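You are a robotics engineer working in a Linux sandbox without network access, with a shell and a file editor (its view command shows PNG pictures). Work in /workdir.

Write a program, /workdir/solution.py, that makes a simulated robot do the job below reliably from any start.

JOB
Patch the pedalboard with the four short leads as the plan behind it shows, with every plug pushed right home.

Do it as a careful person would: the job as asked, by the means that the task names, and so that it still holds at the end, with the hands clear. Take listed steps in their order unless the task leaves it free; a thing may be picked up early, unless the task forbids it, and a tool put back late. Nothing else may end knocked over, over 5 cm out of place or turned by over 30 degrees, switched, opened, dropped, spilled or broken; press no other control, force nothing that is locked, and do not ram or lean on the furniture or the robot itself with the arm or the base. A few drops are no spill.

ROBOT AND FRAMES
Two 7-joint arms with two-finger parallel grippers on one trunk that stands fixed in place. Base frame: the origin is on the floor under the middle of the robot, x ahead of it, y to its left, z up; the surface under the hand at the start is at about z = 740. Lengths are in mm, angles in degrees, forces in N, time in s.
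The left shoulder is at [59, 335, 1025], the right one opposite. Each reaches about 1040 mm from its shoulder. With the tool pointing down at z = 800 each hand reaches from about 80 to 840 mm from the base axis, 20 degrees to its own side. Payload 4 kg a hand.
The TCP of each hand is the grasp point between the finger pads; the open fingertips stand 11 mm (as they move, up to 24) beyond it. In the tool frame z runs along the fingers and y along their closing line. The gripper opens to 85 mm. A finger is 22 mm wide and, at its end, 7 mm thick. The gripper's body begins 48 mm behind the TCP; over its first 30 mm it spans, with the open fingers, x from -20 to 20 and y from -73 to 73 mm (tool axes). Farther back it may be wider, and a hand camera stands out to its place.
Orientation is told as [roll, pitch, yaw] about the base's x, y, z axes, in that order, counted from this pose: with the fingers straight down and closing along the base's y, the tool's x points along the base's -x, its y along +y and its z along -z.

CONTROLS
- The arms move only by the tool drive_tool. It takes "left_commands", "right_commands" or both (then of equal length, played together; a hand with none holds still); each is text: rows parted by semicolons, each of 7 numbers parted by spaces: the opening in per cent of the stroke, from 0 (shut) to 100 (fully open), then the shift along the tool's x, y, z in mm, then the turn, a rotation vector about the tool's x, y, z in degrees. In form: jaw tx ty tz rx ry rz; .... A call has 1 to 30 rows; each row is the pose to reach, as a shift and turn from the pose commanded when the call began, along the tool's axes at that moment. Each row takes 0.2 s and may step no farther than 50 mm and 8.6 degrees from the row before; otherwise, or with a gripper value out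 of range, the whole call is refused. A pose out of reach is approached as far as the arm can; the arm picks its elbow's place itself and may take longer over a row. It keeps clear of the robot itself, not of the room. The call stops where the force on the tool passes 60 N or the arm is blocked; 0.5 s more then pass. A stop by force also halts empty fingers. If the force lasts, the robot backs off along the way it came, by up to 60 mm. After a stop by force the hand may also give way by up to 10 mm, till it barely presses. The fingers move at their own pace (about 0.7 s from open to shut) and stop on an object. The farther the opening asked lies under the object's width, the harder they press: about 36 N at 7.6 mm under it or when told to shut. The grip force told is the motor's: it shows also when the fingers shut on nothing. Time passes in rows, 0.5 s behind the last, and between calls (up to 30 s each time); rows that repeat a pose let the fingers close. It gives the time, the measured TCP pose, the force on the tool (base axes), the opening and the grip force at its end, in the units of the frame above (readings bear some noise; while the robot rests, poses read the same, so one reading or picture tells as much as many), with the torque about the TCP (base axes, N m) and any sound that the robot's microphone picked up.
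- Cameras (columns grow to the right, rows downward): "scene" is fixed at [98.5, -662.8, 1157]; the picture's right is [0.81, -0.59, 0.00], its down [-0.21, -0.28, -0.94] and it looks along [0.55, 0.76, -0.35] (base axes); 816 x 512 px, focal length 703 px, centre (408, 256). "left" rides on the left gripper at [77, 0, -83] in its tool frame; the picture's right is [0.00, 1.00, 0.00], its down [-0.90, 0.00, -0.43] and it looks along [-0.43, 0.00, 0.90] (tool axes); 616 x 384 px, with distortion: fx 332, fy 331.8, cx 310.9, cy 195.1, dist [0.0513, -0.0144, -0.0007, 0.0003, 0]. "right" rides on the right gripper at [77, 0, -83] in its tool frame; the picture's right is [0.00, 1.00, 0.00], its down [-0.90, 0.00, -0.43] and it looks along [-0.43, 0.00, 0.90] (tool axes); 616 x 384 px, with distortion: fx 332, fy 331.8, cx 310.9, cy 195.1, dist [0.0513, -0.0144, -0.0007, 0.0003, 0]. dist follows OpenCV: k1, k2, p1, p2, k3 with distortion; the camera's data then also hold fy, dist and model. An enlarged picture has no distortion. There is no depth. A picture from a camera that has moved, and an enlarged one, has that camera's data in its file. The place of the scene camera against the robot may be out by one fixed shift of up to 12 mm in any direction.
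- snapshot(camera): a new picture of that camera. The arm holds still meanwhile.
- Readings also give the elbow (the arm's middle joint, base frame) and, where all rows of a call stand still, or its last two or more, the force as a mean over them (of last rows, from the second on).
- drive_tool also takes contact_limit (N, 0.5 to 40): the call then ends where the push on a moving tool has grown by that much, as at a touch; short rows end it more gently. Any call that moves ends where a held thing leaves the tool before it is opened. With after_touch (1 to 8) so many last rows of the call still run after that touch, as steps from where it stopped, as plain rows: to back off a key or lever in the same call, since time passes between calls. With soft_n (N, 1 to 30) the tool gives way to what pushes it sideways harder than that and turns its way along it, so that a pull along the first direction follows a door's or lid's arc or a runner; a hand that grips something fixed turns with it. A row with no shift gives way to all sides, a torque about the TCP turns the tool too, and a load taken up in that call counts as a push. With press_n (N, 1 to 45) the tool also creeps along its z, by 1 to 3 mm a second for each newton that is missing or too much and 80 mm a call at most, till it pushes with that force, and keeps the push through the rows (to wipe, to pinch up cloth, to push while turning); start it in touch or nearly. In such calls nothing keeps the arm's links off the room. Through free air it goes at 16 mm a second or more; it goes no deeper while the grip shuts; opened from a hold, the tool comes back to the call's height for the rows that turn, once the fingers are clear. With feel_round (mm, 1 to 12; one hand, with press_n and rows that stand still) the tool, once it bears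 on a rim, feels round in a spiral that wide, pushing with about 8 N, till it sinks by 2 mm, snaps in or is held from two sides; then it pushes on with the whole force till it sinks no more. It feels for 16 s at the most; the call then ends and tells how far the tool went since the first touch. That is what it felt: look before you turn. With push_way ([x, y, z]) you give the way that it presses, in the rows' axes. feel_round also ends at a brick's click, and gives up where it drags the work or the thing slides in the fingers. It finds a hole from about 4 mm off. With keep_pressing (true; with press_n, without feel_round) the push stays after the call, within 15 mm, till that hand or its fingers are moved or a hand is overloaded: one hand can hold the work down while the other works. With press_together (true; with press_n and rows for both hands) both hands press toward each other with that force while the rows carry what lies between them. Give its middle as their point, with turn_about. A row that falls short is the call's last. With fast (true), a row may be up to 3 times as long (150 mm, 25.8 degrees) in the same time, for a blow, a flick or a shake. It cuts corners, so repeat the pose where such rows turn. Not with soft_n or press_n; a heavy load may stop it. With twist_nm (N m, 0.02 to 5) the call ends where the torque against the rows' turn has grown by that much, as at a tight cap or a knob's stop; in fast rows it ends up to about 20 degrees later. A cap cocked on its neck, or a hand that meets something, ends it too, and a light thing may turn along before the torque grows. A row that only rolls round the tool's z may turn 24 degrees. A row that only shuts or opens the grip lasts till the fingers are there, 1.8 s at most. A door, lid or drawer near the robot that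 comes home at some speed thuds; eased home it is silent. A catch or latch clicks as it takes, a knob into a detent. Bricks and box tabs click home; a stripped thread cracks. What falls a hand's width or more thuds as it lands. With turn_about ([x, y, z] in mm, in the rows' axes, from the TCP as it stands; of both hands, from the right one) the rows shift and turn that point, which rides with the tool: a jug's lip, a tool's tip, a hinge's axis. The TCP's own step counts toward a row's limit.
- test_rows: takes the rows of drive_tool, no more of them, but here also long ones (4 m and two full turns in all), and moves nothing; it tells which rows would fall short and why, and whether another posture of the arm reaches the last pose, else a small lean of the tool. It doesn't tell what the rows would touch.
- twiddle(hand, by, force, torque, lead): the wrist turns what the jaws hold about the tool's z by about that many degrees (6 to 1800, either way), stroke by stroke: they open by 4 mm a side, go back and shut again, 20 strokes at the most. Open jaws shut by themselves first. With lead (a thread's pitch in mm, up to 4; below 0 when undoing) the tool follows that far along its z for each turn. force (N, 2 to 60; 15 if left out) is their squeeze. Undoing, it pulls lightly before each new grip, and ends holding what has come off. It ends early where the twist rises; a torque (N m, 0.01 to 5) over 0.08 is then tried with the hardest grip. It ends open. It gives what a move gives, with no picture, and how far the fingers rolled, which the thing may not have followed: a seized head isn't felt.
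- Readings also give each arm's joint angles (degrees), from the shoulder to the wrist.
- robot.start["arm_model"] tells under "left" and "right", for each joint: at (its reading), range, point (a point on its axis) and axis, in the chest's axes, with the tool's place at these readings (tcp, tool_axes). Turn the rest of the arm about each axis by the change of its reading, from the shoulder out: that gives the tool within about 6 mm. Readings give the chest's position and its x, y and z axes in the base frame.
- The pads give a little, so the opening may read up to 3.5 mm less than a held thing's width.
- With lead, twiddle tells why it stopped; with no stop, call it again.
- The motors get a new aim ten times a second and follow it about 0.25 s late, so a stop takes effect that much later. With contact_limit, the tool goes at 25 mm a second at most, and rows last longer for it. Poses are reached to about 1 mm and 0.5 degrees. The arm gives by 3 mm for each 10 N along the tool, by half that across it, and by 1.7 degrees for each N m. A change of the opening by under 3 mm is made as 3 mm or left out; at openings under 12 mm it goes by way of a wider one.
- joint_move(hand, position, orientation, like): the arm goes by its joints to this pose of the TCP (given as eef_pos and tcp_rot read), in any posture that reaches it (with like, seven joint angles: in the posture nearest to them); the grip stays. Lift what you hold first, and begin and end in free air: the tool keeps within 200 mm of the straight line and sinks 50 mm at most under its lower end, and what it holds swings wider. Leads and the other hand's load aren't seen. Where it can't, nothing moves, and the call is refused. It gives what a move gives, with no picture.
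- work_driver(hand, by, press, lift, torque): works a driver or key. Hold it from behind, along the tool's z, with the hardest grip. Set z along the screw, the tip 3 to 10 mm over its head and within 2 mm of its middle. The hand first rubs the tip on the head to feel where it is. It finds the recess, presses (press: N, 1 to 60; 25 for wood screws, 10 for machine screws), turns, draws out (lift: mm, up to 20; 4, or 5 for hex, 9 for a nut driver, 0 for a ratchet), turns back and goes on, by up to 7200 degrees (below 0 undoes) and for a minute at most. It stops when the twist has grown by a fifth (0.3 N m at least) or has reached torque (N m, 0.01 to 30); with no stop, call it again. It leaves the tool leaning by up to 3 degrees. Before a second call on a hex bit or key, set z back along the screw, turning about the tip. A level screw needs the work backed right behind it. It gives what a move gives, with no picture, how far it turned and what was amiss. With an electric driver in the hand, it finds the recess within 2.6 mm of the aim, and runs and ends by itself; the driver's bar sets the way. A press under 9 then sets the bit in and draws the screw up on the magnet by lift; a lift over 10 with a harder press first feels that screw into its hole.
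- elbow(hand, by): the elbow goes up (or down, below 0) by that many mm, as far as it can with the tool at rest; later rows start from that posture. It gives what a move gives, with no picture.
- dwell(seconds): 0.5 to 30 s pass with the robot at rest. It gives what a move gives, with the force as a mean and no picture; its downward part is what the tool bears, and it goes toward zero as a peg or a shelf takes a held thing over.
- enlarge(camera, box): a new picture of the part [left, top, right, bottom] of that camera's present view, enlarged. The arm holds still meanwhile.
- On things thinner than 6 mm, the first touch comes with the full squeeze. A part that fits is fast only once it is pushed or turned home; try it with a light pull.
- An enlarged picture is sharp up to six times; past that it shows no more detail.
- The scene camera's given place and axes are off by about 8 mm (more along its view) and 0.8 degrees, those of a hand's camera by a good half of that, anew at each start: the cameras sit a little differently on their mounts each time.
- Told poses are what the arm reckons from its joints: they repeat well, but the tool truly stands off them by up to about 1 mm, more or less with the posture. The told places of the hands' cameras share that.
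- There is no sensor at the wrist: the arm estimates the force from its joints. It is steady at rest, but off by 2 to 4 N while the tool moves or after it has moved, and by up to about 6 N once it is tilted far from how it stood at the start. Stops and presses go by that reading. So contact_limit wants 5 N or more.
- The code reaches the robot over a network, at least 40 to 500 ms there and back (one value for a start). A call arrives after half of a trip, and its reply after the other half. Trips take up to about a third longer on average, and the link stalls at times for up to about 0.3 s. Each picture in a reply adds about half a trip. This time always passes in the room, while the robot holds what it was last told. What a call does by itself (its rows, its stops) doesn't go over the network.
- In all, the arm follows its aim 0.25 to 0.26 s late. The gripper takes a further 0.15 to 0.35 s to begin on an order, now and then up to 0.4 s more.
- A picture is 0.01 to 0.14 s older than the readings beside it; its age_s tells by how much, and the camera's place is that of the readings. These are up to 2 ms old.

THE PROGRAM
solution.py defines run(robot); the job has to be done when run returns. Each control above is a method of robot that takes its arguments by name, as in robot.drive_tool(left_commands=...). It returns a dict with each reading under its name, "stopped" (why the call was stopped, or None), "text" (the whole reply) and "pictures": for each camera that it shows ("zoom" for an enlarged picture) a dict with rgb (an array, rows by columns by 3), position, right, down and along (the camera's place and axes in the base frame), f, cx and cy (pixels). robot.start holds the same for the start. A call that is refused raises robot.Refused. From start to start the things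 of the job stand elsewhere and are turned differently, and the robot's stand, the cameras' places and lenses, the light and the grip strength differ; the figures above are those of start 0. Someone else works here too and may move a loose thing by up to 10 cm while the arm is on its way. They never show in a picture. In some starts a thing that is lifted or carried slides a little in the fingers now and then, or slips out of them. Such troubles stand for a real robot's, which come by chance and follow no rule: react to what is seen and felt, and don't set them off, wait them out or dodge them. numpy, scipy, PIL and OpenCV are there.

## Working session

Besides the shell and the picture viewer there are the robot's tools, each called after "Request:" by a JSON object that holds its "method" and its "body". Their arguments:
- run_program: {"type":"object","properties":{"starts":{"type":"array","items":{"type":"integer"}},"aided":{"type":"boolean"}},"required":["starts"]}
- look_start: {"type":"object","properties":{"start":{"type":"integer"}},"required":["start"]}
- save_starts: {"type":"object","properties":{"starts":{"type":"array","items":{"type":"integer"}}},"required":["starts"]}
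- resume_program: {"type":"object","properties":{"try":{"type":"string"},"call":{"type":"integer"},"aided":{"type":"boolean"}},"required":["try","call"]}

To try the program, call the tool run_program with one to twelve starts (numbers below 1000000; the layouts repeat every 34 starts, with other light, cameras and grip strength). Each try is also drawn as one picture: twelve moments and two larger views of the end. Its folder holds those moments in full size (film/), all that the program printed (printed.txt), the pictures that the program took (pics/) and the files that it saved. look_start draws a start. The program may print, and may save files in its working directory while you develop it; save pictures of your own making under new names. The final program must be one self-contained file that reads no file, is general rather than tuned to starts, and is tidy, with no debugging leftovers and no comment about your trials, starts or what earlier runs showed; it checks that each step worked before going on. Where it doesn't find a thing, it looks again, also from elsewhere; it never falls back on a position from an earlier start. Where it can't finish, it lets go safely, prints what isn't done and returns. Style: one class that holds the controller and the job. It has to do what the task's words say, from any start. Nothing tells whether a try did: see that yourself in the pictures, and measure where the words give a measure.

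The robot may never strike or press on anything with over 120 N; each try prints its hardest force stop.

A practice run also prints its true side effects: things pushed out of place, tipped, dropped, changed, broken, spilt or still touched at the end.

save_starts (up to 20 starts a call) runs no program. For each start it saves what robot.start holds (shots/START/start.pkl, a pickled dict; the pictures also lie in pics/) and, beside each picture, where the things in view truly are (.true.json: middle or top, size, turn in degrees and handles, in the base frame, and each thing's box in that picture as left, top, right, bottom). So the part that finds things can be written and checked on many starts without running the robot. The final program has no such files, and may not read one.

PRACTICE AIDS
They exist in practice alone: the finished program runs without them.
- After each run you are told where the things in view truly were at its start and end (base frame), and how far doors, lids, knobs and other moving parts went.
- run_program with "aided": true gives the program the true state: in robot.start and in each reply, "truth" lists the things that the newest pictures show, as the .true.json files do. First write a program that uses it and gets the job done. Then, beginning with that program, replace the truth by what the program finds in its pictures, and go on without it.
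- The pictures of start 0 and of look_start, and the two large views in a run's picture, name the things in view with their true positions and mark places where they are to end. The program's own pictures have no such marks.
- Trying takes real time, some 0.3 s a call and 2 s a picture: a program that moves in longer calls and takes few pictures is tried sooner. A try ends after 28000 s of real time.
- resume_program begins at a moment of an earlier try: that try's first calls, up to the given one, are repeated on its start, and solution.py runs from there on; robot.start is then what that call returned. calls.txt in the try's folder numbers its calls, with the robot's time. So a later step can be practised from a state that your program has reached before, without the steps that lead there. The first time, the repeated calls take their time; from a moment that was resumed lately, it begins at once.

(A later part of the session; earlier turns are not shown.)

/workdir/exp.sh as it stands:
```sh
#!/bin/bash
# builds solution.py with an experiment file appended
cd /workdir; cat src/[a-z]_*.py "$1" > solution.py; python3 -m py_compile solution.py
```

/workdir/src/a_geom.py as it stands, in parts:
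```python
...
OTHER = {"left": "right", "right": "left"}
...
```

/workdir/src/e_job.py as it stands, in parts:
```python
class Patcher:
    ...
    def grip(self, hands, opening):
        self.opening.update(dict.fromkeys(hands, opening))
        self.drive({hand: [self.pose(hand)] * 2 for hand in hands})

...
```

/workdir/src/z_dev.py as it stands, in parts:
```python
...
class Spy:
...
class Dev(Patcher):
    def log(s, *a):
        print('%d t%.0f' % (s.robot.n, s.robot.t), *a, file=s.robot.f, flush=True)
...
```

Request:
{"method": "run_program", "body": {"starts": [101,257,1003,4242,7777,12345,50001,99998,314159,654321], "aided": true}}

```text
start 101: the program ran to its end; ended at 658 s after 400 calls; force stops 0; side effects: none; picture: runs/019_start101/film.png
truly, at the start (base frame, mm): red patch lead middle [523.0, 82.0, 743.0]; red jack plug middle [512.0, 288.0, 747.0], turned 163.0 degrees; red jack plug middle [534.0, -125.0, 747.0], turned 172.0 degrees; yellow patch lead middle [597.0, 69.0, 743.0]; yellow jack plug middle [598.0, 276.0, 747.0], turned 175.0 degrees; yellow jack plug middle [596.0, -138.0, 747.0], turned 3.0 degrees; green patch lead middle [631.0, 77.0, 743.0]; green jack plug middle [634.0, 284.0, 747.0], turned 160.0 degrees; green jack plug middle [628.0, -130.0, 747.0], turned 22.0 degrees; purple patch lead middle [676.0, 96.0, 743.0]; purple jack plug middle [679.0, 303.0, 747.0], turned 173.0 degrees; purple jack plug middle [673.0, -111.0, 747.0], turned 2.0 degrees; green blade switch middle [533.0, -245.0, 763.0], turned -90.0 degrees; cream switch tip middle [508.0, -310.0, 748.0], turned -90.0 degrees; red scrap tray middle [598.0, 420.0, 756.0], turned -90.0 degrees; red pickguard middle [672.0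, -318.0, 763.0], turned -90.0 degrees
truly, at the end (base frame, mm): red patch lead middle [603.0, 121.0, 771.0]; red jack plug middle [704.0, 230.0, 781.0], turned -86.0 degrees; red jack plug middle [702.0, 2.0, 781.0], turned -93.0 degrees; yellow patch lead middle [592.0, -35.0, 765.0]; yellow jack plug middle [703.0, 50.0, 781.0], turned -90.0 degrees; yellow jack plug middle [701.0, -112.0, 781.0], turned -92.0 degrees; green patch lead middle [596.0, 31.0, 763.0]; green jack plug middle [703.0, 116.0, 781.0], turned -90.0 degrees; green jack plug middle [702.0, -64.0, 781.0], turned -92.0 degrees; purple patch lead middle [591.0, 219.0, 762.0]; purple jack plug middle [705.0, 278.0, 781.0], turned -89.0 degrees; purple jack plug middle [704.0, 164.0, 781.0], turned -91.0 degrees; green blade switch middle [533.0, -245.0, 763.0], turned -90.0 degrees; red scrap tray middle [598.0, 420.0, 756.0], turned -90.0 degrees; cream switch tip middle [508.0, -310.0, 748.0], turned -90.0 degrees
t 657.4

start 257: the program ran to its end; ended at 750 s after 399 calls; force stops 0; side effects: none; picture: runs/019_start257/film.png
truly, at the start (base frame, mm): red patch lead middle [498.0, -11.0, 743.0]; red jack plug middle [529.0, 193.0, 747.0], turned 151.0 degrees; red jack plug middle [466.0, -216.0, 747.0], turned 160.0 degrees; yellow patch lead middle [576.0, -15.0, 743.0]; yellow jack plug middle [574.0, 192.0, 747.0], turned 175.0 degrees; yellow jack plug middle [578.0, -222.0, 747.0], turned 4.0 degrees; green patch lead middle [624.0, -26.0, 743.0]; green jack plug middle [630.0, 181.0, 747.0], turned 162.0 degrees; green jack plug middle [619.0, -233.0, 747.0], turned 17.0 degrees; purple patch lead middle [689.0, 103.0, 743.0]; purple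 jack plug middle [721.0, 308.0, 747.0], turned 165.0 degrees; purple jack plug middle [657.0, -101.0, 747.0], turned -6.0 degrees; red scrap tray middle [598.0, 320.0, 756.0], turned -90.0 degrees; blue shielding can middle [575.0, 515.0, 841.0], turned -90.0 degrees; green blade switch middle [533.0, -345.0, 763.0], turned -90.0 degrees; cream switch tip middle [508.0, -410.0, 748.0], turned -90.0 degrees
truly, at the end (base frame, mm): red patch lead middle [613.0, 36.0, 771.0]; red jack plug middle [715.0, 144.0, 781.0], turned -87.0 degrees; red jack plug middle [712.0, -83.0, 781.0], turned -93.0 degrees; yellow patch lead middle [601.0, -120.0, 765.0]; yellow jack plug middle [712.0, -36.0, 781.0], turned -90.0 degrees; yellow jack plug middle [710.0, -198.0, 781.0], turned -92.0 degrees; green patch lead middle [605.0, -54.0, 762.0]; green jack plug middle [713.0, 30.0, 781.0], turned -90.0 degrees; green jack plug middle [711.0, -150.0, 781.0], turned -92.0 degrees; purple patch lead middle [601.0, 133.0, 762.0]; purple jack plug middle [715.0, 193.0, 781.0], turned -88.0 degrees; purple jack plug middle [714.0, 78.0, 781.0], turned -91.0 degrees; green blade switch middle [533.0, -345.0, 763.0], turned -90.0 degrees; red scrap tray middle [598.0, 320.0, 756.0], turned -90.0 degrees; cream switch tip middle [508.0, -410.0, 748.0], turned -90.0 degrees
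t 748.4

start 1003: the program ran to its end; ended at 691 s after 395 calls; force stops 0; side effects: none; picture: runs/019_start1003/film.png
truly, at the start (base frame, mm): red patch lead middle [472.0, 53.0, 743.0]; red jack plug middle [474.0, 260.0, 747.0], turned 159.0 degrees; red jack plug middle [470.0, -154.0, 747.0], turned 169.0 degrees; yellow patch lead middle [511.0, 16.0, 743.0]; yellow jack plug middle [513.0, 223.0, 747.0], turned 174.0 degrees; yellow jack plug middle [509.0, -191.0, 747.0], turned 2.0 degrees; green patch lead middle [549.0, 68.0, 743.0]; green jack plug middle [544.0, 274.0, 747.0], turned 162.0 degrees; green jack plug middle [553.0, -139.0, 747.0], turned 24.0 degrees; purple patch lead middle [614.0, 21.0, 743.0]; purple jack plug middle [623.0, 228.0, 747.0], turned 172.0 degrees; purple jack plug middle [605.0, -186.0, 747.0], turned 1.0 degrees; green blade switch middle [483.0, -295.0, 763.0], turned -90.0 degrees; red scrap tray middle [548.0, 370.0, 756.0], turned -90.0 degrees; cream switch tip middle [458.0, -360.0, 748.0], turned -90.0 degrees; pedalboard middle [728.0, 8.0, 781.0], turned -90.0 degrees
truly, at the end (base frame, mm): red patch lead middle [554.0, 45.0, 770.0]; red jack plug middle [654.0, 155.0, 781.0], turned -87.0 degrees; red jack plug middle [653.0, -73.0, 781.0], turned -91.0 degrees; yellow patch lead middle [543.0, -110.0, 765.0]; yellow jack plug middle [653.0, -24.0, 781.0], turned -89.0 degrees; yellow jack plug middle [653.0, -187.0, 781.0], turned -91.0 degrees; green patch lead middle [547.0, -44.0, 763.0]; green jack plug middle [654.0, 42.0, 781.0], turned -89.0 degrees; green jack plug middle [653.0, -138.0, 781.0], turned -92.0 degrees; purple patch lead middle [541.0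, 143.0, 762.0]; purple jack plug middle [654.0, 204.0, 781.0], turned -89.0 degrees; purple jack plug middle [654.0, 89.0, 781.0], turned -90.0 degrees; green blade switch middle [483.0, -295.0, 763.0], turned -90.0 degrees; cream switch tip middle [458.0, -360.0, 748.0], turned -90.0 degrees; red scrap tray middle [548.0, 370.0, 756.0], turned -90.0 degrees
t 690.2

start 4242: the program ran to its end; ended at 632 s after 395 calls; force stops 0; side effects: none; picture: runs/019_start4242/film.png
truly, at the start (base frame, mm): red patch lead middle [480.0, -7.0, 743.0]; red jack plug middle [485.0, 200.0, 747.0], turned 159.0 degrees; red jack plug middle [475.0, -214.0, 747.0], turned 168.0 degrees; yellow patch lead middle [521.0, -23.0, 743.0]; yellow jack plug middle [516.0, 184.0, 747.0], turned 175.0 degrees; yellow jack plug middle [525.0, -230.0, 747.0], turned 4.0 degrees; green patch lead middle [574.0, -24.0, 743.0]; green jack plug middle [557.0, 182.0, 747.0], turned 168.0 degrees; green jack plug middle [591.0, -230.0, 747.0], turned 23.0 degrees; purple patch lead middle [627.0, -20.0, 743.0]; purple jack plug middle [622.0, 187.0, 747.0], turned 175.0 degrees; purple jack plug middle [631.0, -227.0, 747.0], turned 4.0 degrees; red scrap tray middle [548.0, 320.0, 756.0], turned -90.0 degrees; blue shielding can middle [525.0, 515.0, 841.0], turned -90.0 degrees; dead white valve middle [525.0, 515.0, 839.0], turned -90.0 degrees; green blade switch middle [483.0, -345.0, 763.0], turned -90.0 degrees
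truly, at the end (base frame, mm): red patch lead middle [563.0, 44.0, 770.0]; red jack plug middle [669.0, 149.0, 781.0], turned -89.0 degrees; red jack plug middle [657.0, -79.0, 781.0], turned -94.0 degrees; yellow patch lead middle [546.0, -111.0, 765.0]; yellow jack plug middle [660.0, -31.0, 781.0], turned -92.0 degrees; yellow jack plug middle [652.0, -193.0, 781.0], turned -96.0 degrees; green patch lead middle [552.0, -45.0, 763.0]; green jack plug middle [663.0, 35.0, 781.0], turned -91.0 degrees; green jack plug middle [654.0, -145.0, 781.0], turned -99.0 degrees; purple patch lead middle [555.0, 142.0, 762.0]; purple jack plug middle [671.0, 197.0, 781.0], turned -85.0 degrees; purple jack plug middle [666.0, 83.0, 781.0], turned -94.0 degrees; red scrap tray middle [548.0, 320.0, 756.0], turned -90.0 degrees; green blade switch middle [483.0, -345.0, 763.0], turned -90.0 degrees; cream switch tip middle [458.0, -410.0, 748.0], turned -90.0 degrees; blue shielding can middle [525.0, 515.0, 841.0], turned -90.0 degrees
t 631.8

start 7777: the program ran to its end; ended at 679 s after 396 calls; force stops 0; side effects: none; picture: runs/019_start7777/film.png
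truly, at the start (base frame, mm): red patch lead middle [489.0, -38.0, 743.0]; red jack plug middle [501.0, 169.0, 747.0], turned 157.0 degrees; red jack plug middle [477.0, -244.0, 747.0], turned 166.0 degrees; yellow patch lead middle [529.0, -35.0, 743.0]; yellow jack plug middle [544.0, 171.0, 747.0], turned 170.0 degrees; yellow jack plug middle [513.0, -242.0, 747.0], turned -1.0 degrees; green patch lead middle [585.0, -30.0, 743.0]; green jack plug middle [581.0, 177.0, 747.0], turned 165.0 degrees; green jack plug middle [589.0, -237.0, 747.0], turned 19.0 degrees; purple patch lead middle [623.0, -4.0, 743.0]; purple jack plug middle [614.0, 203.0, 747.0], turned 176.0 degrees; purple jack plug middle [631.0, -211.0, 747.0], turned 5.0 degrees; red scrap tray middle [548.0, 320.0, 756.0], turned -90.0 degrees; green blade switch middle [483.0, -345.0, 763.0], turned -90.0 degrees; cream switch tip middle [458.0, -410.0, 748.0], turned -90.0 degrees; blue shielding can middle [525.0, 515.0, 841.0], turned -90.0 degrees
truly, at the end (base frame, mm): red patch lead middle [560.0, 40.0, 770.0]; red jack plug middle [661.0, 150.0, 781.0], turned -86.0 degrees; red jack plug middle [660.0, -78.0, 781.0], turned -90.0 degrees; yellow patch lead middle [550.0, -116.0, 766.0]; yellow jack plug middle [660.0, -30.0, 781.0], turned -89.0 degrees; yellow jack plug middle [659.0, -192.0, 781.0], turned -94.0 degrees; green patch lead middle [553.0, -50.0, 763.0]; green jack plug middle [660.0, 36.0, 781.0], turned -89.0 degrees; green jack plug middle [659.0, -144.0, 781.0], turned -92.0 degrees; purple patch lead middle [548.0, 138.0, 762.0]; purple jack plug middle [661.0, 198.0, 781.0], turned -86.0 degrees; purple jack plug middle [660.0, 84.0, 781.0], turned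 -91.0 degrees; green blade switch middle [483.0, -345.0, 763.0], turned -90.0 degrees; red scrap tray middle [548.0, 320.0, 756.0], turned -90.0 degrees; cream switch tip middle [458.0, -410.0, 748.0], turned -90.0 degrees
t 678.7

start 12345: the program ran to its end; ended at 642 s after 401 calls; force stops 0; side effects: none; picture: runs/019_start12345/film.png
truly, at the start (base frame, mm): red patch lead middle [455.0, 81.0, 743.0]; red jack plug middle [454.0, 288.0, 747.0], turned 160.0 degrees; red jack plug middle [457.0, -126.0, 747.0], turned 169.0 degrees; yellow patch lead middle [526.0, 21.0, 743.0]; yellow jack plug middle [535.0, 227.0, 747.0], turned 172.0 degrees; yellow jack plug middle [516.0, -186.0, 747.0], turned 1.0 degrees; green patch lead middle [590.0, 30.0, 743.0]; green jack plug middle [591.0, 237.0, 747.0], turned 163.0 degrees; green jack plug middle [589.0, -177.0, 747.0], turned 18.0 degrees; purple patch lead middle [631.0, 39.0, 743.0]; purple jack plug middle [632.0, 246.0, 747.0], turned 174.0 degrees; purple jack plug middle [630.0, -168.0, 747.0], turned 3.0 degrees; green blade switch middle [483.0, -295.0, 763.0], turned -90.0 degrees; cream switch tip middle [458.0, -360.0, 748.0], turned -90.0 degrees; red scrap tray middle [548.0, 370.0, 756.0], turned -90.0 degrees; red pickguard middle [622.0, -368.0, 763.0], turned -90.0 degrees
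truly, at the end (base frame, mm): red patch lead middle [555.0, 117.0, 769.0]; red jack plug middle [654.0, 228.0, 781.0], turned -87.0 degrees; red jack plug middle [656.0, 0.0, 781.0], turned -90.0 degrees; yellow patch lead middle [546.0, -40.0, 764.0]; yellow jack plug middle [655.0, 48.0, 781.0], turned -87.0 degrees; yellow jack plug middle [657.0, -114.0, 781.0], turned 101.0 degrees; green patch lead middle [549.0, 27.0, 762.0]; green jack plug middle [655.0, 114.0, 781.0], turned -89.0 degrees; green jack plug middle [656.0, -66.0, 781.0], turned -95.0 degrees; purple patch lead middle [541.0, 214.0, 762.0]; purple jack plug middle [653.0, 276.0, 781.0], turned -83.0 degrees; purple jack plug middle [654.0, 162.0, 781.0], turned -90.0 degrees; red scrap tray middle [548.0, 370.0, 756.0], turned -90.0 degrees; green blade switch middle [483.0, -295.0, 763.0], turned -90.0 degrees; blue shielding can middle [525.0, 565.0, 841.0], turned -90.0 degrees; cream switch tip middle [458.0, -360.0, 748.0], turned -90.0 degrees
t 641.7

start 50001: the program ran to its end; ended at 618 s after 398 calls; force stops 0; side effects: none; picture: runs/019_start50001/film.png
truly, at the start (base frame, mm): red patch lead middle [467.0, -77.0, 743.0]; red jack plug middle [471.0, 130.0, 747.0], turned 159.0 degrees; red jack plug middle [464.0, -284.0, 747.0], turned 168.0 degrees; yellow patch lead middle [538.0, -49.0, 743.0]; yellow jack plug middle [548.0, 157.0, 747.0], turned 171.0 degrees; yellow jack plug middle [528.0, -256.0, 747.0], turned 0.0 degrees; green patch lead middle [581.0, -66.0, 743.0]; green jack plug middle [581.0, 141.0, 747.0], turned 163.0 degrees; green jack plug middle [581.0, -273.0, 747.0], turned 21.0 degrees; purple patch lead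 middle [630.0, -42.0, 743.0]; purple jack plug middle [626.0, 165.0, 747.0], turned 175.0 degrees; purple jack plug middle [634.0, -249.0, 747.0], turned 4.0 degrees; red scrap tray middle [548.0, 270.0, 756.0], turned -90.0 degrees; blue shielding can middle [525.0, 465.0, 841.0], turned -90.0 degrees; green blade switch middle [483.0, -395.0, 763.0], turned -90.0 degrees; cream switch tip middle [458.0, -460.0, 748.0], turned -90.0 degrees
truly, at the end (base frame, mm): red patch lead middle [573.0, 1.0, 770.0]; red jack plug middle [671.0, 113.0, 781.0], turned -86.0 degrees; red jack plug middle [676.0, -114.0, 781.0], turned -90.0 degrees; yellow patch lead middle [567.0, -155.0, 765.0]; yellow jack plug middle [675.0, -67.0, 781.0], turned -88.0 degrees; yellow jack plug middle [679.0, -229.0, 781.0], turned -90.0 degrees; green patch lead middle [569.0, -89.0, 762.0]; green jack plug middle [673.0, -1.0, 781.0], turned -88.0 degrees; green jack plug middle [678.0, -181.0, 781.0], turned -91.0 degrees; purple patch lead middle [558.0, 98.0, 762.0]; purple jack plug middle [669.0, 161.0, 781.0], turned -86.0 degrees; purple jack plug middle [672.0, 47.0, 781.0], turned -89.0 degrees; green blade switch middle [483.0, -395.0, 763.0], turned -90.0 degrees; red scrap tray middle [548.0, 270.0, 756.0], turned -90.0 degrees; cream switch tip middle [458.0, -460.0, 748.0], turned -90.0 degrees; blue shielding can middle [525.0, 465.0, 841.0], turned -90.0 degrees
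t 617.7

start 99998: the program ran to its end; ended at 618 s after 398 calls; force stops 0; side effects: none; picture: runs/019_start99998/film.png
truly, at the start (base frame, mm): red patch lead middle [508.0, -12.0, 743.0]; red jack plug middle [502.0, 195.0, 747.0], turned 162.0 degrees; red jack plug middle [515.0, -219.0, 747.0], turned 171.0 degrees; yellow patch lead middle [583.0, -17.0, 743.0]; yellow jack plug middle [570.0, 189.0, 747.0], turned 178.0 degrees; yellow jack plug middle [597.0, -224.0, 747.0], turned 7.0 degrees; green patch lead middle [631.0, -31.0, 743.0]; green jack plug middle [619.0, 176.0, 747.0], turned 167.0 degrees; green jack plug middle [643.0, -237.0, 747.0], turned 21.0 degrees; purple patch lead middle [675.0, -6.0, 743.0]; purple jack plug middle [675.0, 201.0, 747.0], turned 174.0 degrees; purple jack plug middle [675.0, -213.0, 747.0], turned 3.0 degrees; red scrap tray middle [598.0, 320.0, 756.0], turned -90.0 degrees; green blade switch middle [533.0, -345.0, 763.0], turned -90.0 degrees; blue shielding can middle [575.0, 515.0, 841.0], turned -90.0 degrees; dead white valve middle [575.0, 515.0, 839.0], turned -90.0 degrees
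truly, at the end (base frame, mm): red patch lead middle [609.0, 68.0, 770.0]; red jack plug middle [705.0, 181.0, 781.0], turned -85.0 degrees; red jack plug middle [714.0, -46.0, 781.0], turned -88.0 degrees; yellow patch lead middle [606.0, -89.0, 765.0]; yellow jack plug middle [712.0, 2.0, 781.0], turned -87.0 degrees; yellow jack plug middle [719.0, -160.0, 781.0], turned -92.0 degrees; green patch lead middle [606.0, -22.0, 762.0]; green jack plug middle [709.0, 67.0, 781.0], turned -87.0 degrees; green jack plug middle [717.0, -112.0, 781.0], turned -90.0 degrees; purple patch lead middle [592.0, 165.0, 763.0]; purple jack plug middle [703.0, 229.0, 781.0], turned -86.0 degrees; purple jack plug middle [707.0, 115.0, 781.0], turned -88.0 degrees; red scrap tray middle [598.0, 320.0, 756.0], turned -90.0 degrees; green blade switch middle [533.0, -345.0, 763.0], turned -90.0 degrees; cream switch tip middle [508.0, -410.0, 748.0], turned -90.0 degrees; blue shielding can middle [575.0, 515.0, 841.0], turned -90.0 degrees
t 617.8

start 314159: the program ran to its end; ended at 632 s after 394 calls; force stops 0; side effects: none; picture: runs/019_start314159/film.png
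truly, at the start (base frame, mm): red patch lead middle [523.0, 82.0, 743.0]; red jack plug middle [512.0, 288.0, 747.0], turned 163.0 degrees; red jack plug middle [534.0, -125.0, 747.0], turned 172.0 degrees; yellow patch lead middle [597.0, 69.0, 743.0]; yellow jack plug middle [598.0, 276.0, 747.0], turned 175.0 degrees; yellow jack plug middle [596.0, -138.0, 747.0], turned 3.0 degrees; green patch lead middle [631.0, 77.0, 743.0]; green jack plug middle [634.0, 284.0, 747.0], turned 160.0 degrees; green jack plug middle [628.0, -130.0, 747.0], turned 22.0 degrees; purple patch lead middle [676.0, 96.0, 743.0]; purple jack plug middle [680.0, 303.0, 747.0], turned 173.0 degrees; purple jack plug middle [672.0, -111.0, 747.0], turned 2.0 degrees; green blade switch middle [533.0, -245.0, 763.0], turned -90.0 degrees; cream switch tip middle [508.0, -310.0, 748.0], turned -90.0 degrees; red scrap tray middle [598.0, 420.0, 756.0], turned -90.0 degrees; red pickguard middle [672.0, -318.0, 763.0], turned -90.0 degrees
truly, at the end (base frame, mm): red patch lead middle [604.0, 120.0, 770.0]; red jack plug middle [704.0, 230.0, 781.0], turned -88.0 degrees; red jack plug middle [702.0, 2.0, 781.0], turned -92.0 degrees; yellow patch lead middle [592.0, -35.0, 765.0]; yellow jack plug middle [703.0, 50.0, 781.0], turned -89.0 degrees; yellow jack plug middle [701.0, -112.0, 781.0], turned -94.0 degrees; green patch lead middle [596.0, 31.0, 762.0]; green jack plug middle [703.0, 116.0, 781.0], turned -90.0 degrees; green jack plug middle [702.0, -64.0, 781.0], turned -93.0 degrees; purple patch lead middle [591.0, 219.0, 762.0]; purple jack plug middle [705.0, 278.0, 781.0], turned -85.0 degrees; purple jack plug middle [704.0, 164.0, 781.0], turned -91.0 degrees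; green blade switch middle [533.0, -245.0, 763.0], turned -90.0 degrees; red scrap tray middle [598.0, 420.0, 756.0], turned -90.0 degrees; cream switch tip middle [508.0, -310.0, 748.0], turned -90.0 degrees
t 631.4

start 654321: the program ran to its end; ended at 630 s after 395 calls; force stops 0; side effects: none; picture: runs/019_start654321/film.png
truly, at the start (base frame, mm): red patch lead middle [489.0, -38.0, 743.0]; red jack plug middle [501.0, 169.0, 747.0], turned 157.0 degrees; red jack plug middle [477.0, -245.0, 747.0], turned 166.0 degrees; yellow patch lead middle [529.0, -35.0, 743.0]; yellow jack plug middle [544.0, 171.0, 747.0], turned 170.0 degrees; yellow jack plug middle [513.0, -242.0, 747.0], turned -1.0 degrees; green patch lead middle [585.0, -30.0, 743.0]; green jack plug middle [581.0, 177.0, 747.0], turned 164.0 degrees; green jack plug middle [589.0, -237.0, 747.0], turned 19.0 degrees; purple patch lead middle [623.0, -4.0, 743.0]; purple jack plug middle [614.0, 203.0, 747.0], turned 176.0 degrees; purple jack plug middle [631.0, -211.0, 747.0], turned 5.0 degrees; green blade switch middle [483.0, -345.0, 763.0], turned -90.0 degrees; cream switch tip middle [458.0, -410.0, 748.0], turned -90.0 degrees; red pickguard middle [622.0, -418.0, 763.0], turned -90.0 degrees; pedalboard middle [735.0, 2.0, 781.0], turned -90.0 degrees
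truly, at the end (base frame, mm): red patch lead middle [560.0, 40.0, 770.0]; red jack plug middle [661.0, 149.0, 781.0], turned -88.0 degrees; red jack plug middle [660.0, -79.0, 781.0], turned -92.0 degrees; yellow patch lead middle [549.0, -116.0, 765.0]; yellow jack plug middle [660.0, -31.0, 781.0], turned -89.0 degrees; yellow jack plug middle [659.0, -193.0, 781.0], turned -94.0 degrees; green patch lead middle [553.0, -50.0, 763.0]; green jack plug middle [660.0, 35.0, 781.0], turned -89.0 degrees; green jack plug middle [659.0, -145.0, 781.0], turned -92.0 degrees; purple patch lead middle [547.0, 137.0, 762.0]; purple jack plug middle [661.0, 197.0, 781.0], turned -88.0 degrees; purple jack plug middle [660.0, 83.0, 781.0], turned -91.0 degrees; green blade switch middle [483.0, -345.0, 763.0], turned -90.0 degrees; red scrap tray middle [548.0, 320.0, 756.0], turned -90.0 degrees; cream switch tip middle [458.0, -410.0, 748.0], turned -90.0 degrees
t 630.1
```

```bash
cd /workdir && python3 rep.py 019 | cut -c1-230; grep -n "truth\b" -m2 runs/019_start101/detail.txt | head; sed -n 1,40p runs/019_start12345/log.txt | cut -c1-200 >/dev/null
```

```text
== 019_start1003 ['t 690.2']
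  board  [657.3 8.7 781. -0.2] ([728 ->  [657.2 8.4 781. -0.2]  0p 0.99 -1.0 | 2p 1.00 -0.9 | 6g 0.89 -0.1 | 3g 1.00 -0.9 | 7y 0.80 -0.6 | 4y 0.96 0.2 | 1r 1.00 -1.2 | 5r 1.00 -0.6 [0, 1, 2, 3, 4, 5, 6, 7]
   235 t394 CLUTTER 15.381712 
== 019_start101 ['t 657.4']
  board  [707.4 83.1 781.4 -0.6] ([7 ->  [708.5 82.8 781.4 -0.6]  0p 0.99 0.6 | 2p 1.00 0.7 | 6g 1.00 1.5 | 3g 1.00 0.8 | 7y 0.89 -0.2 | 4y 1.00 0.9 | 1r 1.00 0.6 | 5r 1.00 0.6 [0, 1, 2, 3, 4, 5, 6, 7]
   142 t220 hold r d [ 0.7 -0.1 -0.1 0.2 -0.9 -1.7] F [-5.4 -6.1 28.3] 0.0 stopped in row 7 (right hand): the arm w [19.9 47. 49. ] [ -0.5 -5. -35. ] 
   150 t233 feel l 17.2 F [-6. 1.8 -0.5] Fo 30.1 ([692.0, 279.0, 781.0], 89) ([778.0, 82.0, 781.0], -90.0) ['the left tool went since the first touch: [5.7, -0.4, 0.1]', 'stops so far: 1', 'sto
   239 t382 CLUTTER 28.213242 
== 019_start12345 ['t 641.7']
  board  [660.1 80.2 781.2 0.5] ([73 ->  [659.3 80. 781.2 0.7]  0p 0.99 -1.4 | 2p 0.98 -1.1 | 6g 0.89 -0.2 | 3g 0.97 -1.3 | 7y 0.74 -0.9 | 4y 0.95 -0.4 | 1r 0.99 -1.1 | 5r 0.99 -0.5 [0, 1, 2, 3, 4, 5, 6, 7]
   0 t0 UNWIND [-41.7, 33.0, -98.1, 88.4, 32.9, 95.8, 125.7] 
   305 t484 CLUTTER 19.264843 
== 019_start257 ['t 748.4']
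  board  [716.6 -2.8 781.6 -0.8] ([7 ->  [716.8 -2.7 781.6 -0.9]  0p 1.00 0.4 | 2p 0.99 0.5 | 6g 1.00 0.5 | 3g 1.00 0.4 | 7y 0.83 -0.8 | 4y 1.00 0.4 | 1r 1.00 0.2 | 5r 1.00 0.1 [0, 1, 2, 3, 4, 5, 6, 7]
   239 t436 CLUTTER 25.48608 
== 019_start314159 ['t 631.4']
  board  [708.5 82.5 781.9 -0.1] ([7 ->  [708.5 82.6 781.9 -0.1]  0p 1.00 0.6 | 2p 0.99 1.4 | 6g 0.95 0.3 | 3g 0.99 1.6 | 7y 0.83 -0.6 | 4y 0.98 -0.4 | 1r 1.00 1.0 | 5r 0.99 0.0 [0, 1, 2, 3, 4, 5, 6, 7]
   63 t79 touch r d [ 0.7 -0.3 3.8 -0.4 0.3 0.2] F [-1.5 -1.1 1.6] 28.8 stopped in row 4 (right hand): the force [-109.7 -208.3 -15.5] [-90.4 0. 0. ] 
== 019_start4242 ['t 631.8']
  board  [666.8 2.1 781.4 -2.9] ([73 ->  [666.8 2.2 781.4 -2.9]  0p 1.00 -0.5 | 2p 0.99 -0.2 | 6g 0.96 -0.0 | 3g 0.99 -0.2 | 7y 0.80 -0.8 | 4y 1.00 -0.3 | 1r 1.00 -0.5 | 5r 1.00 -0.5 [0, 1, 2, 3, 4, 5, 6, 7]
   33 t37 touch l d [-0.6 0.2 2.9 0.3 -0.1 0.1] F [ 0.4 -0.8 0.2] 28.4 stopped in row 3 (left hand): the force [-190. 175.4 -15.5] [89.7 0. 0. ] 
== 019_start50001 ['t 617.7']
  board  [677.7 -32.8 780.2 1.5] ([7 ->  [679.1 -32.5 780.2 1.4]  0p 1.00 1.1 | 2p 1.00 1.2 | 6g 0.99 1.1 | 3g 1.00 1.4 | 7y 0.84 0.2 | 4y 0.99 1.5 | 1r 1.00 1.1 | 5r 1.00 1.0 [0, 1, 2, 3, 4, 5, 6, 7]
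   251 t383 firm l 32 F [-28.5 2.1 0.9] Fo 35.6 ([673.0, -1.0, 781.0], 91) ([749.0, -32.0, 781.0], -89.0) ['heard: snap']
   304 t466 CLUTTER 9.5610695 
== 019_start654321 ['t 630.1']
  board  [665. 3.1 780.8 -0.3] ([735 ->  [665.4 2.9 780.8 -0.3]  0p 0.97 0.0 | 2p 0.98 0.1 | 6g 0.97 0.0 | 3g 0.99 -0.2 | 7y 0.92 -0.9 | 4y 0.97 0.2 | 1r 0.99 -0.2 | 5r 1.00 0.1 [0, 1, 2, 3, 4, 5, 6, 7]
== 019_start7777 ['t 678.7']
  board  [664.6 1.9 781.6 -0.4] ([73 ->  [664.5 1.7 781.6 -0.4]  0p 0.96 -0.2 | 2p 0.96 -0.4 | 6g 1.00 -0.7 | 3g 0.97 -0.2 | 7y 0.88 -1.9 | 4y 1.00 -0.3 | 1r 0.97 -0.2 | 5r 1.00 -0.7 [0, 1, 2, 3, 4, 5, 6, 7]
   236 t392 CLUTTER 8.329918 
== 019_start99998 ['t 617.8']
  board  [714.8 33.9 781.3 2.4] ([78 ->  [715.1 33.8 781.3 2.3]  0p 0.93 -0.2 | 2p 0.99 -0.3 | 6g 0.96 -0.2 | 3g 0.99 -0.2 | 7y 0.89 -0.7 | 4y 0.99 -0.5 | 1r 0.97 -0.6 | 5r 1.00 -0.5 [0, 1, 2, 3, 4, 5, 6, 7]
   235 t348 CLUTTER 18.481726 
   279 t424 align r 7 yellow 0.68 [-0.1 -1.1 18.1 4.8 0. ] corr [ 2. 1. 0.6 -0.2 4.9 -0. ] err [ 0.7 -1.1 0. ] True
   282 t426 align r 7 yellow 0.68 [-0.3 -0.8 18.2 4.5 0. ] corr [ 0.2 -0.6 -0.2 0.2 0.2 -0.1] err [-0.2 -0.5 -0.4] True
```

```bash
cd /workdir && cat > x4.py <<'E'

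# provoked faults, for practice only
class Sab(Dev):
    done = set()
    def once(s, k):
        if k in s.done: return False
        s.done.add(k); s.log('TROUBLE provoked', k); return True
    def shove(s, k):
        if s.once(k):
            a = s.rng.uniform(0, 2 * np.pi); r = s.rng.uniform(30, 90)
            d = np.array([r * np.cos(a), r * np.sin(a), 0, s.rng.uniform(-4, 4)])
            s.log('TROUBLE belief shifted by', d); s.board = s.board + d
    def read_the_plan(s):
        s.shove('plan'); return Dev.read_the_plan(s)
    def plug_in(s, colour, pair):
        if len(s.home) in (0, 3, 7): s.shove(('plug', len(s.home)))
        return Dev.plug_in(s, colour, pair)
    def hold_the_board(s, hand, socket):
        if socket == 6 and s.once('drop in carry'): s.grip([OTHER[hand]], 30); s.opening[OTHER[hand]] = 0
        return Dev.hold_the_board(s, hand, socket)
    def line_up(s, hand, colour, socket, hold):
        if socket in (4, 2) and s.once(('drop', socket)): s.grip([hand], 30); s.grip([hand], 0)
        return Dev.line_up(s, hand, colour, socket, hold)
def run(robot):
    d = Sab(Spy(robot)); d.data = []; d.rng = np.random.default_rng(int(abs(robot.start['left_eef_pos'][0]) * 10))
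    try: d.run()
    except Exception: d.log(traceback.format_exc()); print(traceback.format_exc()[-400:])
    print('t', d.robot.t)
    pickle.dump(d.data, open('data.pkl', 'wb'))
E
./exp.sh x4.py
```

```text
(no output)
```

Request:
{"method": "run_program", "body": {"starts": [1,2,3,4,6,7], "aided": true}}

```text
start 1: the program ran to its end; ended at 1141 s after 625 calls; force stops 0; side effects: none; picture: runs/020_start1/film.png
truly, at the start (base frame, mm): red patch lead middle [478.0, -30.0, 743.0]; red jack plug middle [466.0, 177.0, 747.0], turned 163.0 degrees; red jack plug middle [490.0, -237.0, 747.0], turned 172.0 degrees; yellow patch lead middle [540.0, 5.0, 743.0]; yellow jack plug middle [548.0, 212.0, 747.0], turned 172.0 degrees; yellow jack plug middle [532.0, -202.0, 747.0], turned 1.0 degrees; green patch lead middle [581.0, -16.0, 743.0]; green jack plug middle [581.0, 191.0, 747.0], turned 163.0 degrees; green jack plug middle [581.0, -223.0, 747.0], turned 21.0 degrees; purple patch lead middle [615.0, -12.0, 743.0]; purple jack plug middle [618.0, 195.0, 747.0], turned 173.0 degrees; purple jack plug middle [613.0, -219.0, 747.0], turned 2.0 degrees; green blade switch middle [483.0, -345.0, 763.0], turned -90.0 degrees; red scrap tray middle [548.0, 320.0, 756.0], turned -90.0 degrees; cream switch tip middle [458.0, -410.0, 748.0], turned -90.0 degrees; blue shielding can middle [525.0, 515.0, 841.0], turned -90.0 degrees
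truly, at the end (base frame, mm): red patch lead middle [564.0, 50.0, 770.0]; red jack plug middle [663.0, 161.0, 781.0], turned -87.0 degrees; red jack plug middle [666.0, -67.0, 781.0], turned -90.0 degrees; yellow patch lead middle [558.0, -114.0, 767.0]; yellow jack plug middle [665.0, -19.0, 781.0], turned -89.0 degrees; yellow jack plug middle [667.0, -181.0, 781.0], turned -92.0 degrees; green patch lead middle [580.0, -48.0, 768.0]; green jack plug middle [665.0, 47.0, 781.0], turned -90.0 degrees; green jack plug middle [667.0, -133.0, 781.0], turned -92.0 degrees; purple patch lead middle [550.0, 148.0, 763.0]; purple jack plug middle [663.0, 209.0, 781.0], turned -88.0 degrees; purple jack plug middle [664.0, 95.0, 781.0], turned -90.0 degrees; red scrap tray middle [548.0, 320.0, 756.0], turned -90.0 degrees; green blade switch middle [483.0, -345.0, 763.0], turned -90.0 degrees; cream switch tip middle [458.0, -410.0, 748.0], turned -90.0 degrees; blue shielding can middle [525.0, 515.0, 841.0], turned -90.0 degrees
the board is no longer where it was
the purple plug slipped out of the fingers
the green plug slipped out of the fingers
the board is no longer where it was
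the yellow plug slipped out of the fingers
a hand did not reach its place
the red plug could not be lined up with its socket
t 1139.5

start 2: the program ran to its end; ended at 1455 s after 965 calls; force stops 0; side effects: none; picture: runs/020_start2/film.png
truly, at the start (base frame, mm): red patch lead middle [501.0, 23.0, 743.0]; red jack plug middle [509.0, 230.0, 747.0], turned 158.0 degrees; red jack plug middle [494.0, -184.0, 747.0], turned 167.0 degrees; yellow patch lead middle [563.0, 9.0, 743.0]; yellow jack plug middle [563.0, 216.0, 747.0], turned 174.0 degrees; yellow jack plug middle [562.0, -198.0, 747.0], turned 3.0 degrees; green patch lead middle [621.0, -8.0, 743.0]; green jack plug middle [620.0, 199.0, 747.0], turned 164.0 degrees; green jack plug middle [622.0, -215.0, 747.0], turned 18.0 degrees; purple patch lead middle [669.0, -8.0, 743.0]; purple jack plug middle [671.0, 199.0, 747.0], turned 174.0 degrees; purple jack plug middle [667.0, -215.0, 747.0], turned 3.0 degrees; red scrap tray middle [598.0, 320.0, 756.0], turned -90.0 degrees; green blade switch middle [533.0, -345.0, 763.0], turned -90.0 degrees; blue shielding can middle [575.0, 515.0, 841.0], turned -90.0 degrees; cream switch tip middle [508.0, -410.0, 748.0], turned -90.0 degrees
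truly, at the end (base frame, mm): red patch lead middle [485.0, 104.0, 743.0]; red jack plug middle [664.0, 202.0, 747.0], turned 71.0 degrees; red jack plug middle [336.0, -37.0, 747.0], turned 86.0 degrees; yellow patch lead middle [595.0, -96.0, 775.0]; yellow jack plug middle [704.0, 0.0, 781.0], turned -89.0 degrees; yellow jack plug middle [705.0, -162.0, 781.0], turned -91.0 degrees; green patch lead middle [619.0, -29.0, 771.0]; green jack plug middle [703.0, 67.0, 781.0], turned -89.0 degrees; green jack plug middle [705.0, -114.0, 781.0], turned -90.0 degrees; purple patch lead middle [564.0, 53.0, 754.0]; purple jack plug middle [702.0, 180.0, 781.0], turned -88.0 degrees; purple jack plug middle [487.0, -135.0, 747.0], turned 165.0 degrees; red scrap tray middle [598.0, 320.0, 756.0], turned -90.0 degrees; green blade switch middle [533.0, -345.0, 763.0], turned -90.0 degrees; blue shielding can middle [575.0, 515.0, 841.0], turned -90.0 degrees; cream switch tip middle [508.0, -410.0, 748.0], turned -90.0 degrees
 (left hand): the force on the tool changed by as much as was asked; the commanded pose now lies on the row's line, as far along as the tool got
the purple plug was not picked up
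a move ended early: stopped in row 3 (left hand): the force on the tool changed by as much as was asked; the commanded pose now lies on the row's line, as far along as the tool got
a plug of the purple lead was not found
a plug of the purple lead was not found
the purple plug was not picked up
a move ended early: stopped in row 3 (left hand): the force on the tool changed by as much as was asked; the commanded pose now lies on the row's line, as far along as the tool got
the purple plug was not picked up
a plug of the purple lead was not found
the green plug slipped out of the fingers
the board is no longer where it was
the yellow plug slipped out of the fingers
the red plug lies badly in the fingers
the red plug lies badly in the fingers
the red plug lies badly in the fingers
a hand did not reach its place
a hand did not reach its place
a hand did not reach its place
a hand did not reach its place
a hand did not reach its place
the purple plug was not picked up
a move ended early: stopped in row 7 (left hand): the force on the tool changed by as much as was asked; the commanded pose now lies on the row's line, as far along as the tool got
the purple plug was not picked up
a move ended early: stopped in row 6 (left hand): the force on the tool changed by as much as was asked; the commanded pose now lies on the row's line, as far along as the tool got
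the purple plug was not picked up
a move ended early: stopped in row 6 (left hand): the force on the tool changed by as much as was asked; the commanded pose now lies on the row's line, as far along as the tool got
the purple plug was not picked up
a plug of the purple lead was not found
the purple plug was not picked up
a plug of the purple lead was not found
the purple plug was not picked up
the purple cable has no free place to be taken by
a hand did not reach its place
a hand did not reach its place
a hand did not reach its place
a hand did not reach its place
a hand did not reach its place
a hand did not reach its place
a hand did not reach its place
a hand did not reach its place
not done: no plug is home in socket 1, counted from the left
not done: no plug is home in socket 2, counted from the left
not done: no plug is home in socket 3, counted from the left
not done: no plug is home in socket 6, counted from the left
t 1454.6

start 3: the program ran to its end; ended at 1294 s after 747 calls; force stops 0; side effects: none; picture: runs/020_start3/film.png
truly, at the start (base frame, mm): red patch lead middle [455.0, 81.0, 743.0]; red jack plug middle [454.0, 288.0, 747.0], turned 160.0 degrees; red jack plug middle [457.0, -126.0, 747.0], turned 169.0 degrees; yellow patch lead middle [526.0, 21.0, 743.0]; yellow jack plug middle [535.0, 227.0, 747.0], turned 172.0 degrees; yellow jack plug middle [516.0, -186.0, 747.0], turned 1.0 degrees; green patch lead middle [590.0, 30.0, 743.0]; green jack plug middle [591.0, 237.0, 747.0], turned 163.0 degrees; green jack plug middle [589.0, -177.0, 747.0], turned 18.0 degrees; purple patch lead middle [631.0, 39.0, 743.0]; purple jack plug middle [632.0, 246.0, 747.0], turned 174.0 degrees; purple jack plug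 middle [630.0, -168.0, 747.0], turned 3.0 degrees; red scrap tray middle [548.0, 370.0, 756.0], turned -90.0 degrees; green blade switch middle [483.0, -295.0, 763.0], turned -90.0 degrees; blue shielding can middle [525.0, 565.0, 841.0], turned -90.0 degrees; cream switch tip middle [458.0, -360.0, 748.0], turned -90.0 degrees
truly, at the end (base frame, mm): red patch lead middle [539.0, 99.0, 773.0]; red jack plug middle [634.0, 214.0, 781.0], turned -87.0 degrees; red jack plug middle [646.0, -13.0, 781.0], turned -88.0 degrees; yellow patch lead middle [541.0, -37.0, 778.0]; yellow jack plug middle [643.0, 34.0, 781.0], turned -87.0 degrees; yellow jack plug middle [651.0, -127.0, 781.0], turned -88.0 degrees; green patch lead middle [541.0, 1.0, 767.0]; green jack plug middle [639.0, 100.0, 781.0], turned -86.0 degrees; green jack plug middle [650.0, -79.0, 781.0], turned -89.0 degrees; purple patch lead middle [562.0, 140.0, 777.0]; purple jack plug middle [631.0, 262.0, 781.0], turned -86.0 degrees; purple jack plug middle [637.0, 148.0, 781.0], turned -87.0 degrees; green blade switch middle [483.0, -295.0, 763.0], turned -90.0 degrees; red scrap tray middle [547.0, 371.0, 756.0], turned -90.0 degrees; cream switch tip middle [458.0, -360.0, 748.0], turned -90.0 degrees
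the board is no longer where it was
the purple plug slipped out of the fingers
the green plug slipped out of the fingers
the board is no longer where it was
the yellow plug slipped out of the fingers
a hand did not reach its place
the yellow plug was not picked up
a move ended early: stopped in row 10 (left hand): the force on the tool changed by as much as was asked; the commanded pose now lies on the row's line, as far along as the tool got
the yellow plug slipped out of the fingers
the yellow plug was not picked up
a move ended early: stopped in row 8 (right hand): the force on the tool changed by as much as was asked; the commanded pose now lies on the row's line, as far along as the tool got
the yellow plug was not picked up
a move ended early: stopped in row 8 (right hand): the force on the tool changed by as much as was asked; the commanded pose now lies on the row's line, as far along as the tool got
the yellow plug was not picked up
a move ended early: stopped in row 8 (right hand): the force on the tool changed by as much as was asked; the commanded pose now lies on the row's line, as far along as the tool got
the yellow plug was not picked up
a move ended early: stopped in row 12 (right hand): the force on the tool changed by as much as was asked; the commanded pose now lies on the row's line, as far along as the tool got
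t 1292.9

start 4: the program ran to its end; ended at 1103 s after 622 calls; force stops 0; side effects: none; picture: runs/020_start4/film.png
truly, at the start (base frame, mm): red patch lead middle [508.0, -12.0, 743.0]; red jack plug middle [502.0, 195.0, 747.0], turned 162.0 degrees; red jack plug middle [515.0, -219.0, 747.0], turned 171.0 degrees; yellow patch lead middle [583.0, -17.0, 743.0]; yellow jack plug middle [570.0, 189.0, 747.0], turned 178.0 degrees; yellow jack plug middle [597.0, -224.0, 747.0], turned 7.0 degrees; green patch lead middle [631.0, -31.0, 743.0]; green jack plug middle [619.0, 176.0, 747.0], turned 167.0 degrees; green jack plug middle [643.0, -237.0, 747.0], turned 21.0 degrees; purple patch lead middle [675.0, -6.0, 743.0]; purple jack plug middle [675.0, 201.0, 747.0], turned 174.0 degrees; purple jack plug middle [675.0, -213.0, 747.0], turned 3.0 degrees; green blade switch middle [533.0, -345.0, 763.0], turned -90.0 degrees; cream switch tip middle [508.0, -410.0, 748.0], turned -90.0 degrees; red pickguard middle [672.0, -418.0, 763.0], turned -90.0 degrees; red scrap tray middle [598.0, 320.0, 756.0], turned -90.0 degrees
truly, at the end (base frame, mm): red patch lead middle [624.0, 60.0, 791.0]; red jack plug middle [705.0, 181.0, 781.0], turned -87.0 degrees; red jack plug middle [714.0, -46.0, 781.0], turned -88.0 degrees; yellow patch lead middle [607.0, -99.0, 768.0]; yellow jack plug middle [712.0, 1.0, 781.0], turned -87.0 degrees; yellow jack plug middle [719.0, -160.0, 781.0], turned -91.0 degrees; green patch lead middle [630.0, -30.0, 768.0]; green jack plug middle [709.0, 68.0, 781.0], turned -88.0 degrees; green jack plug middle [717.0, -113.0, 781.0], turned -90.0 degrees; purple patch lead middle [592.0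, 164.0, 762.0]; purple jack plug middle [703.0, 229.0, 781.0], turned -61.0 degrees; purple jack plug middle [707.0, 115.0, 781.0], turned -88.0 degrees; red scrap tray middle [598.0, 322.0, 756.0], turned -90.0 degrees; green blade switch middle [533.0, -345.0, 763.0], turned -90.0 degrees; cream switch tip middle [508.0, -410.0, 748.0], turned -90.0 degrees; blue shielding can middle [575.0, 515.0, 841.0], turned -90.0 degrees
the board is no longer where it was
the purple plug slipped out of the fingers
the green plug slipped out of the fingers
the board is no longer where it was
the yellow plug slipped out of the fingers
the red plug was not picked up
the red plug was not picked up
a move ended early: stopped in row 14 (right hand): the force on the tool changed by as much as was asked; the commanded pose now lies on the row's line, as far along as the tool got
t 1102.2

start 6: the program ran to its end; ended at 909 s after 545 calls; force stops 0; side effects: none; picture: runs/020_start6/film.png
truly, at the start (base frame, mm): red patch lead middle [486.0, 16.0, 743.0]; red jack plug middle [487.0, 223.0, 747.0], turned 160.0 degrees; red jack plug middle [486.0, -191.0, 747.0], turned 169.0 degrees; yellow patch lead middle [533.0, -7.0, 743.0]; yellow jack plug middle [526.0, 200.0, 747.0], turned 177.0 degrees; yellow jack plug middle [539.0, -214.0, 747.0], turned 5.0 degrees; green patch lead middle [569.0, -24.0, 743.0]; green jack plug middle [560.0, 183.0, 747.0], turned 163.0 degrees; green jack plug middle [579.0, -231.0, 747.0], turned 25.0 degrees; purple patch lead middle [636.0, 36.0, 743.0]; purple jack plug middle [637.0, 243.0, 747.0], turned 174.0 degrees; purple jack plug middle [635.0, -171.0, 747.0], turned 3.0 degrees; green blade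 switch middle [483.0, -345.0, 763.0], turned -90.0 degrees; cream switch tip middle [458.0, -410.0, 748.0], turned -90.0 degrees; red scrap tray middle [548.0, 320.0, 756.0], turned -90.0 degrees; red pickguard middle [622.0, -418.0, 763.0], turned -90.0 degrees
truly, at the end (base frame, mm): red patch lead middle [560.0, 34.0, 770.0]; red jack plug middle [662.0, 141.0, 781.0], turned -89.0 degrees; red jack plug middle [658.0, -87.0, 781.0], turned -91.0 degrees; yellow patch lead middle [549.0, -133.0, 767.0]; yellow jack plug middle [659.0, -39.0, 781.0], turned -90.0 degrees; yellow jack plug middle [656.0, -201.0, 781.0], turned -92.0 degrees; green patch lead middle [573.0, -67.0, 768.0]; green jack plug middle [660.0, 28.0, 781.0], turned -91.0 degrees; green jack plug middle [657.0, -153.0, 781.0], turned -92.0 degrees; purple patch lead middle [548.0, 132.0, 764.0]; purple jack plug middle [663.0, 190.0, 781.0], turned -91.0 degrees; purple jack plug middle [661.0, 75.0, 781.0], turned -91.0 degrees; green blade switch middle [483.0, -345.0, 763.0], turned -90.0 degrees; red scrap tray middle [544.0, 325.0, 756.0], turned -92.0 degrees; cream switch tip middle [458.0, -410.0, 748.0], turned -90.0 degrees
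the board is no longer where it was
the purple plug slipped out of the fingers
the green plug slipped out of the fingers
the yellow plug slipped out of the fingers
a hand did not reach its place
t 908.3

start 7: the program ran to its end; ended at 1653 s after 1012 calls; force stops 0; side effects: none; picture: runs/020_start7/film.png
truly, at the start (base frame, mm): red patch lead middle [511.0, -18.0, 743.0]; red jack plug middle [522.0, 189.0, 747.0], turned 157.0 degrees; red jack plug middle [502.0, -224.0, 747.0], turned 166.0 degrees; yellow patch lead middle [595.0, -7.0, 743.0]; yellow jack plug middle [597.0, 200.0, 747.0], turned 174.0 degrees; yellow jack plug middle [593.0, -214.0, 747.0], turned 3.0 degrees; green patch lead middle [631.0, -16.0, 743.0]; green jack plug middle [631.0, 191.0, 747.0], turned 163.0 degrees; green jack plug middle [631.0, -223.0, 747.0], turned 21.0 degrees; purple patch lead middle [692.0, 67.0, 743.0]; purple jack plug middle [715.0, 272.0, 748.0], turned 89.0 degrees; purple jack plug middle [667.0, -139.0, 747.0], turned 21.0 degrees; green blade switch middle [533.0, -345.0, 763.0], turned -90.0 degrees; red scrap tray middle [598.0, 320.0, 756.0], turned -90.0 degrees; cream switch tip middle [508.0, -410.0, 748.0], turned -90.0 degrees; blue shielding can middle [575.0, 515.0, 841.0], turned -90.0 degrees
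truly, at the end (base frame, mm): red patch lead middle [356.0, -59.0, 743.0]; red jack plug middle [344.0, 147.0, 747.0], turned 4.0 degrees; red jack plug middle [368.0, -266.0, 747.0], turned -176.0 degrees; yellow patch lead middle [611.0, -235.0, 761.0]; yellow jack plug middle [570.0, -53.0, 747.0], turned -17.0 degrees; yellow jack plug middle [762.0, -295.0, 781.0], turned -68.0 degrees; green patch lead middle [608.0, -205.0, 772.0]; green jack plug middle [667.0, -87.0, 781.0], turned -65.0 degrees; green jack plug middle [742.0, -251.0, 781.0], turned -69.0 degrees; purple patch lead middle [569.0, -75.0, 795.0]; purple jack plug middle [601.0, 60.0, 781.0], turned -61.0 degrees; purple jack plug middle [647.0, -44.0, 781.0], turned -65.0 degrees; green blade switch middle [533.0, -345.0, 763.0], turned -90.0 degrees; red scrap tray middle [598.0, 320.0, 756.0], turned -90.0 degrees; cream switch tip middle [508.0, -410.0, 748.0], turned -90.0 degrees; blue shielding can middle [575.0, 515.0, 841.0], turned -90.0 degrees
the board is no longer where it was
the purple plug slipped out of the fingers
the green plug slipped out of the fingers
the board is no longer where it was
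the board is no longer where it was
the yellow plug slipped out of the fingers
the board is no longer where it was
the board is no longer where it was
a hand did not reach its place
a hand did not reach its place
a hand did not reach its place
a hand did not reach its place
a hand did not reach its place
a hand did not reach its place
a hand did not reach its place
a hand did not reach its place
a hand did not reach its place
a hand did not reach its place
a hand did not reach its place
a hand did not reach its place
a hand did not reach its place
a hand did not reach its place
a hand did not reach its place
a hand did not reach its place
a hand did not reach its place
a hand did not reach its place
a hand did not reach its place
a hand did not reach its place
a hand did not reach its place
a hand did not reach its place
a hand did not reach its place
a hand did not reach its place
a hand did not reach its place
a hand did not reach its place
a hand did not reach its place
a hand did not reach its place
a hand did not reach its place
a hand did not reach its place
a hand did not reach its place
a hand did not reach its place
a hand did not reach its place
a hand did not reach its place
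a hand did not reach its place
not done: no plug is home in socket 2, counted from the left
not done: no plug is home in socket 3, counted from the left
not done: no plug is home in socket 5, counted from the left
not done: no plug is home in socket 6, counted from the left
t 1652.9
```

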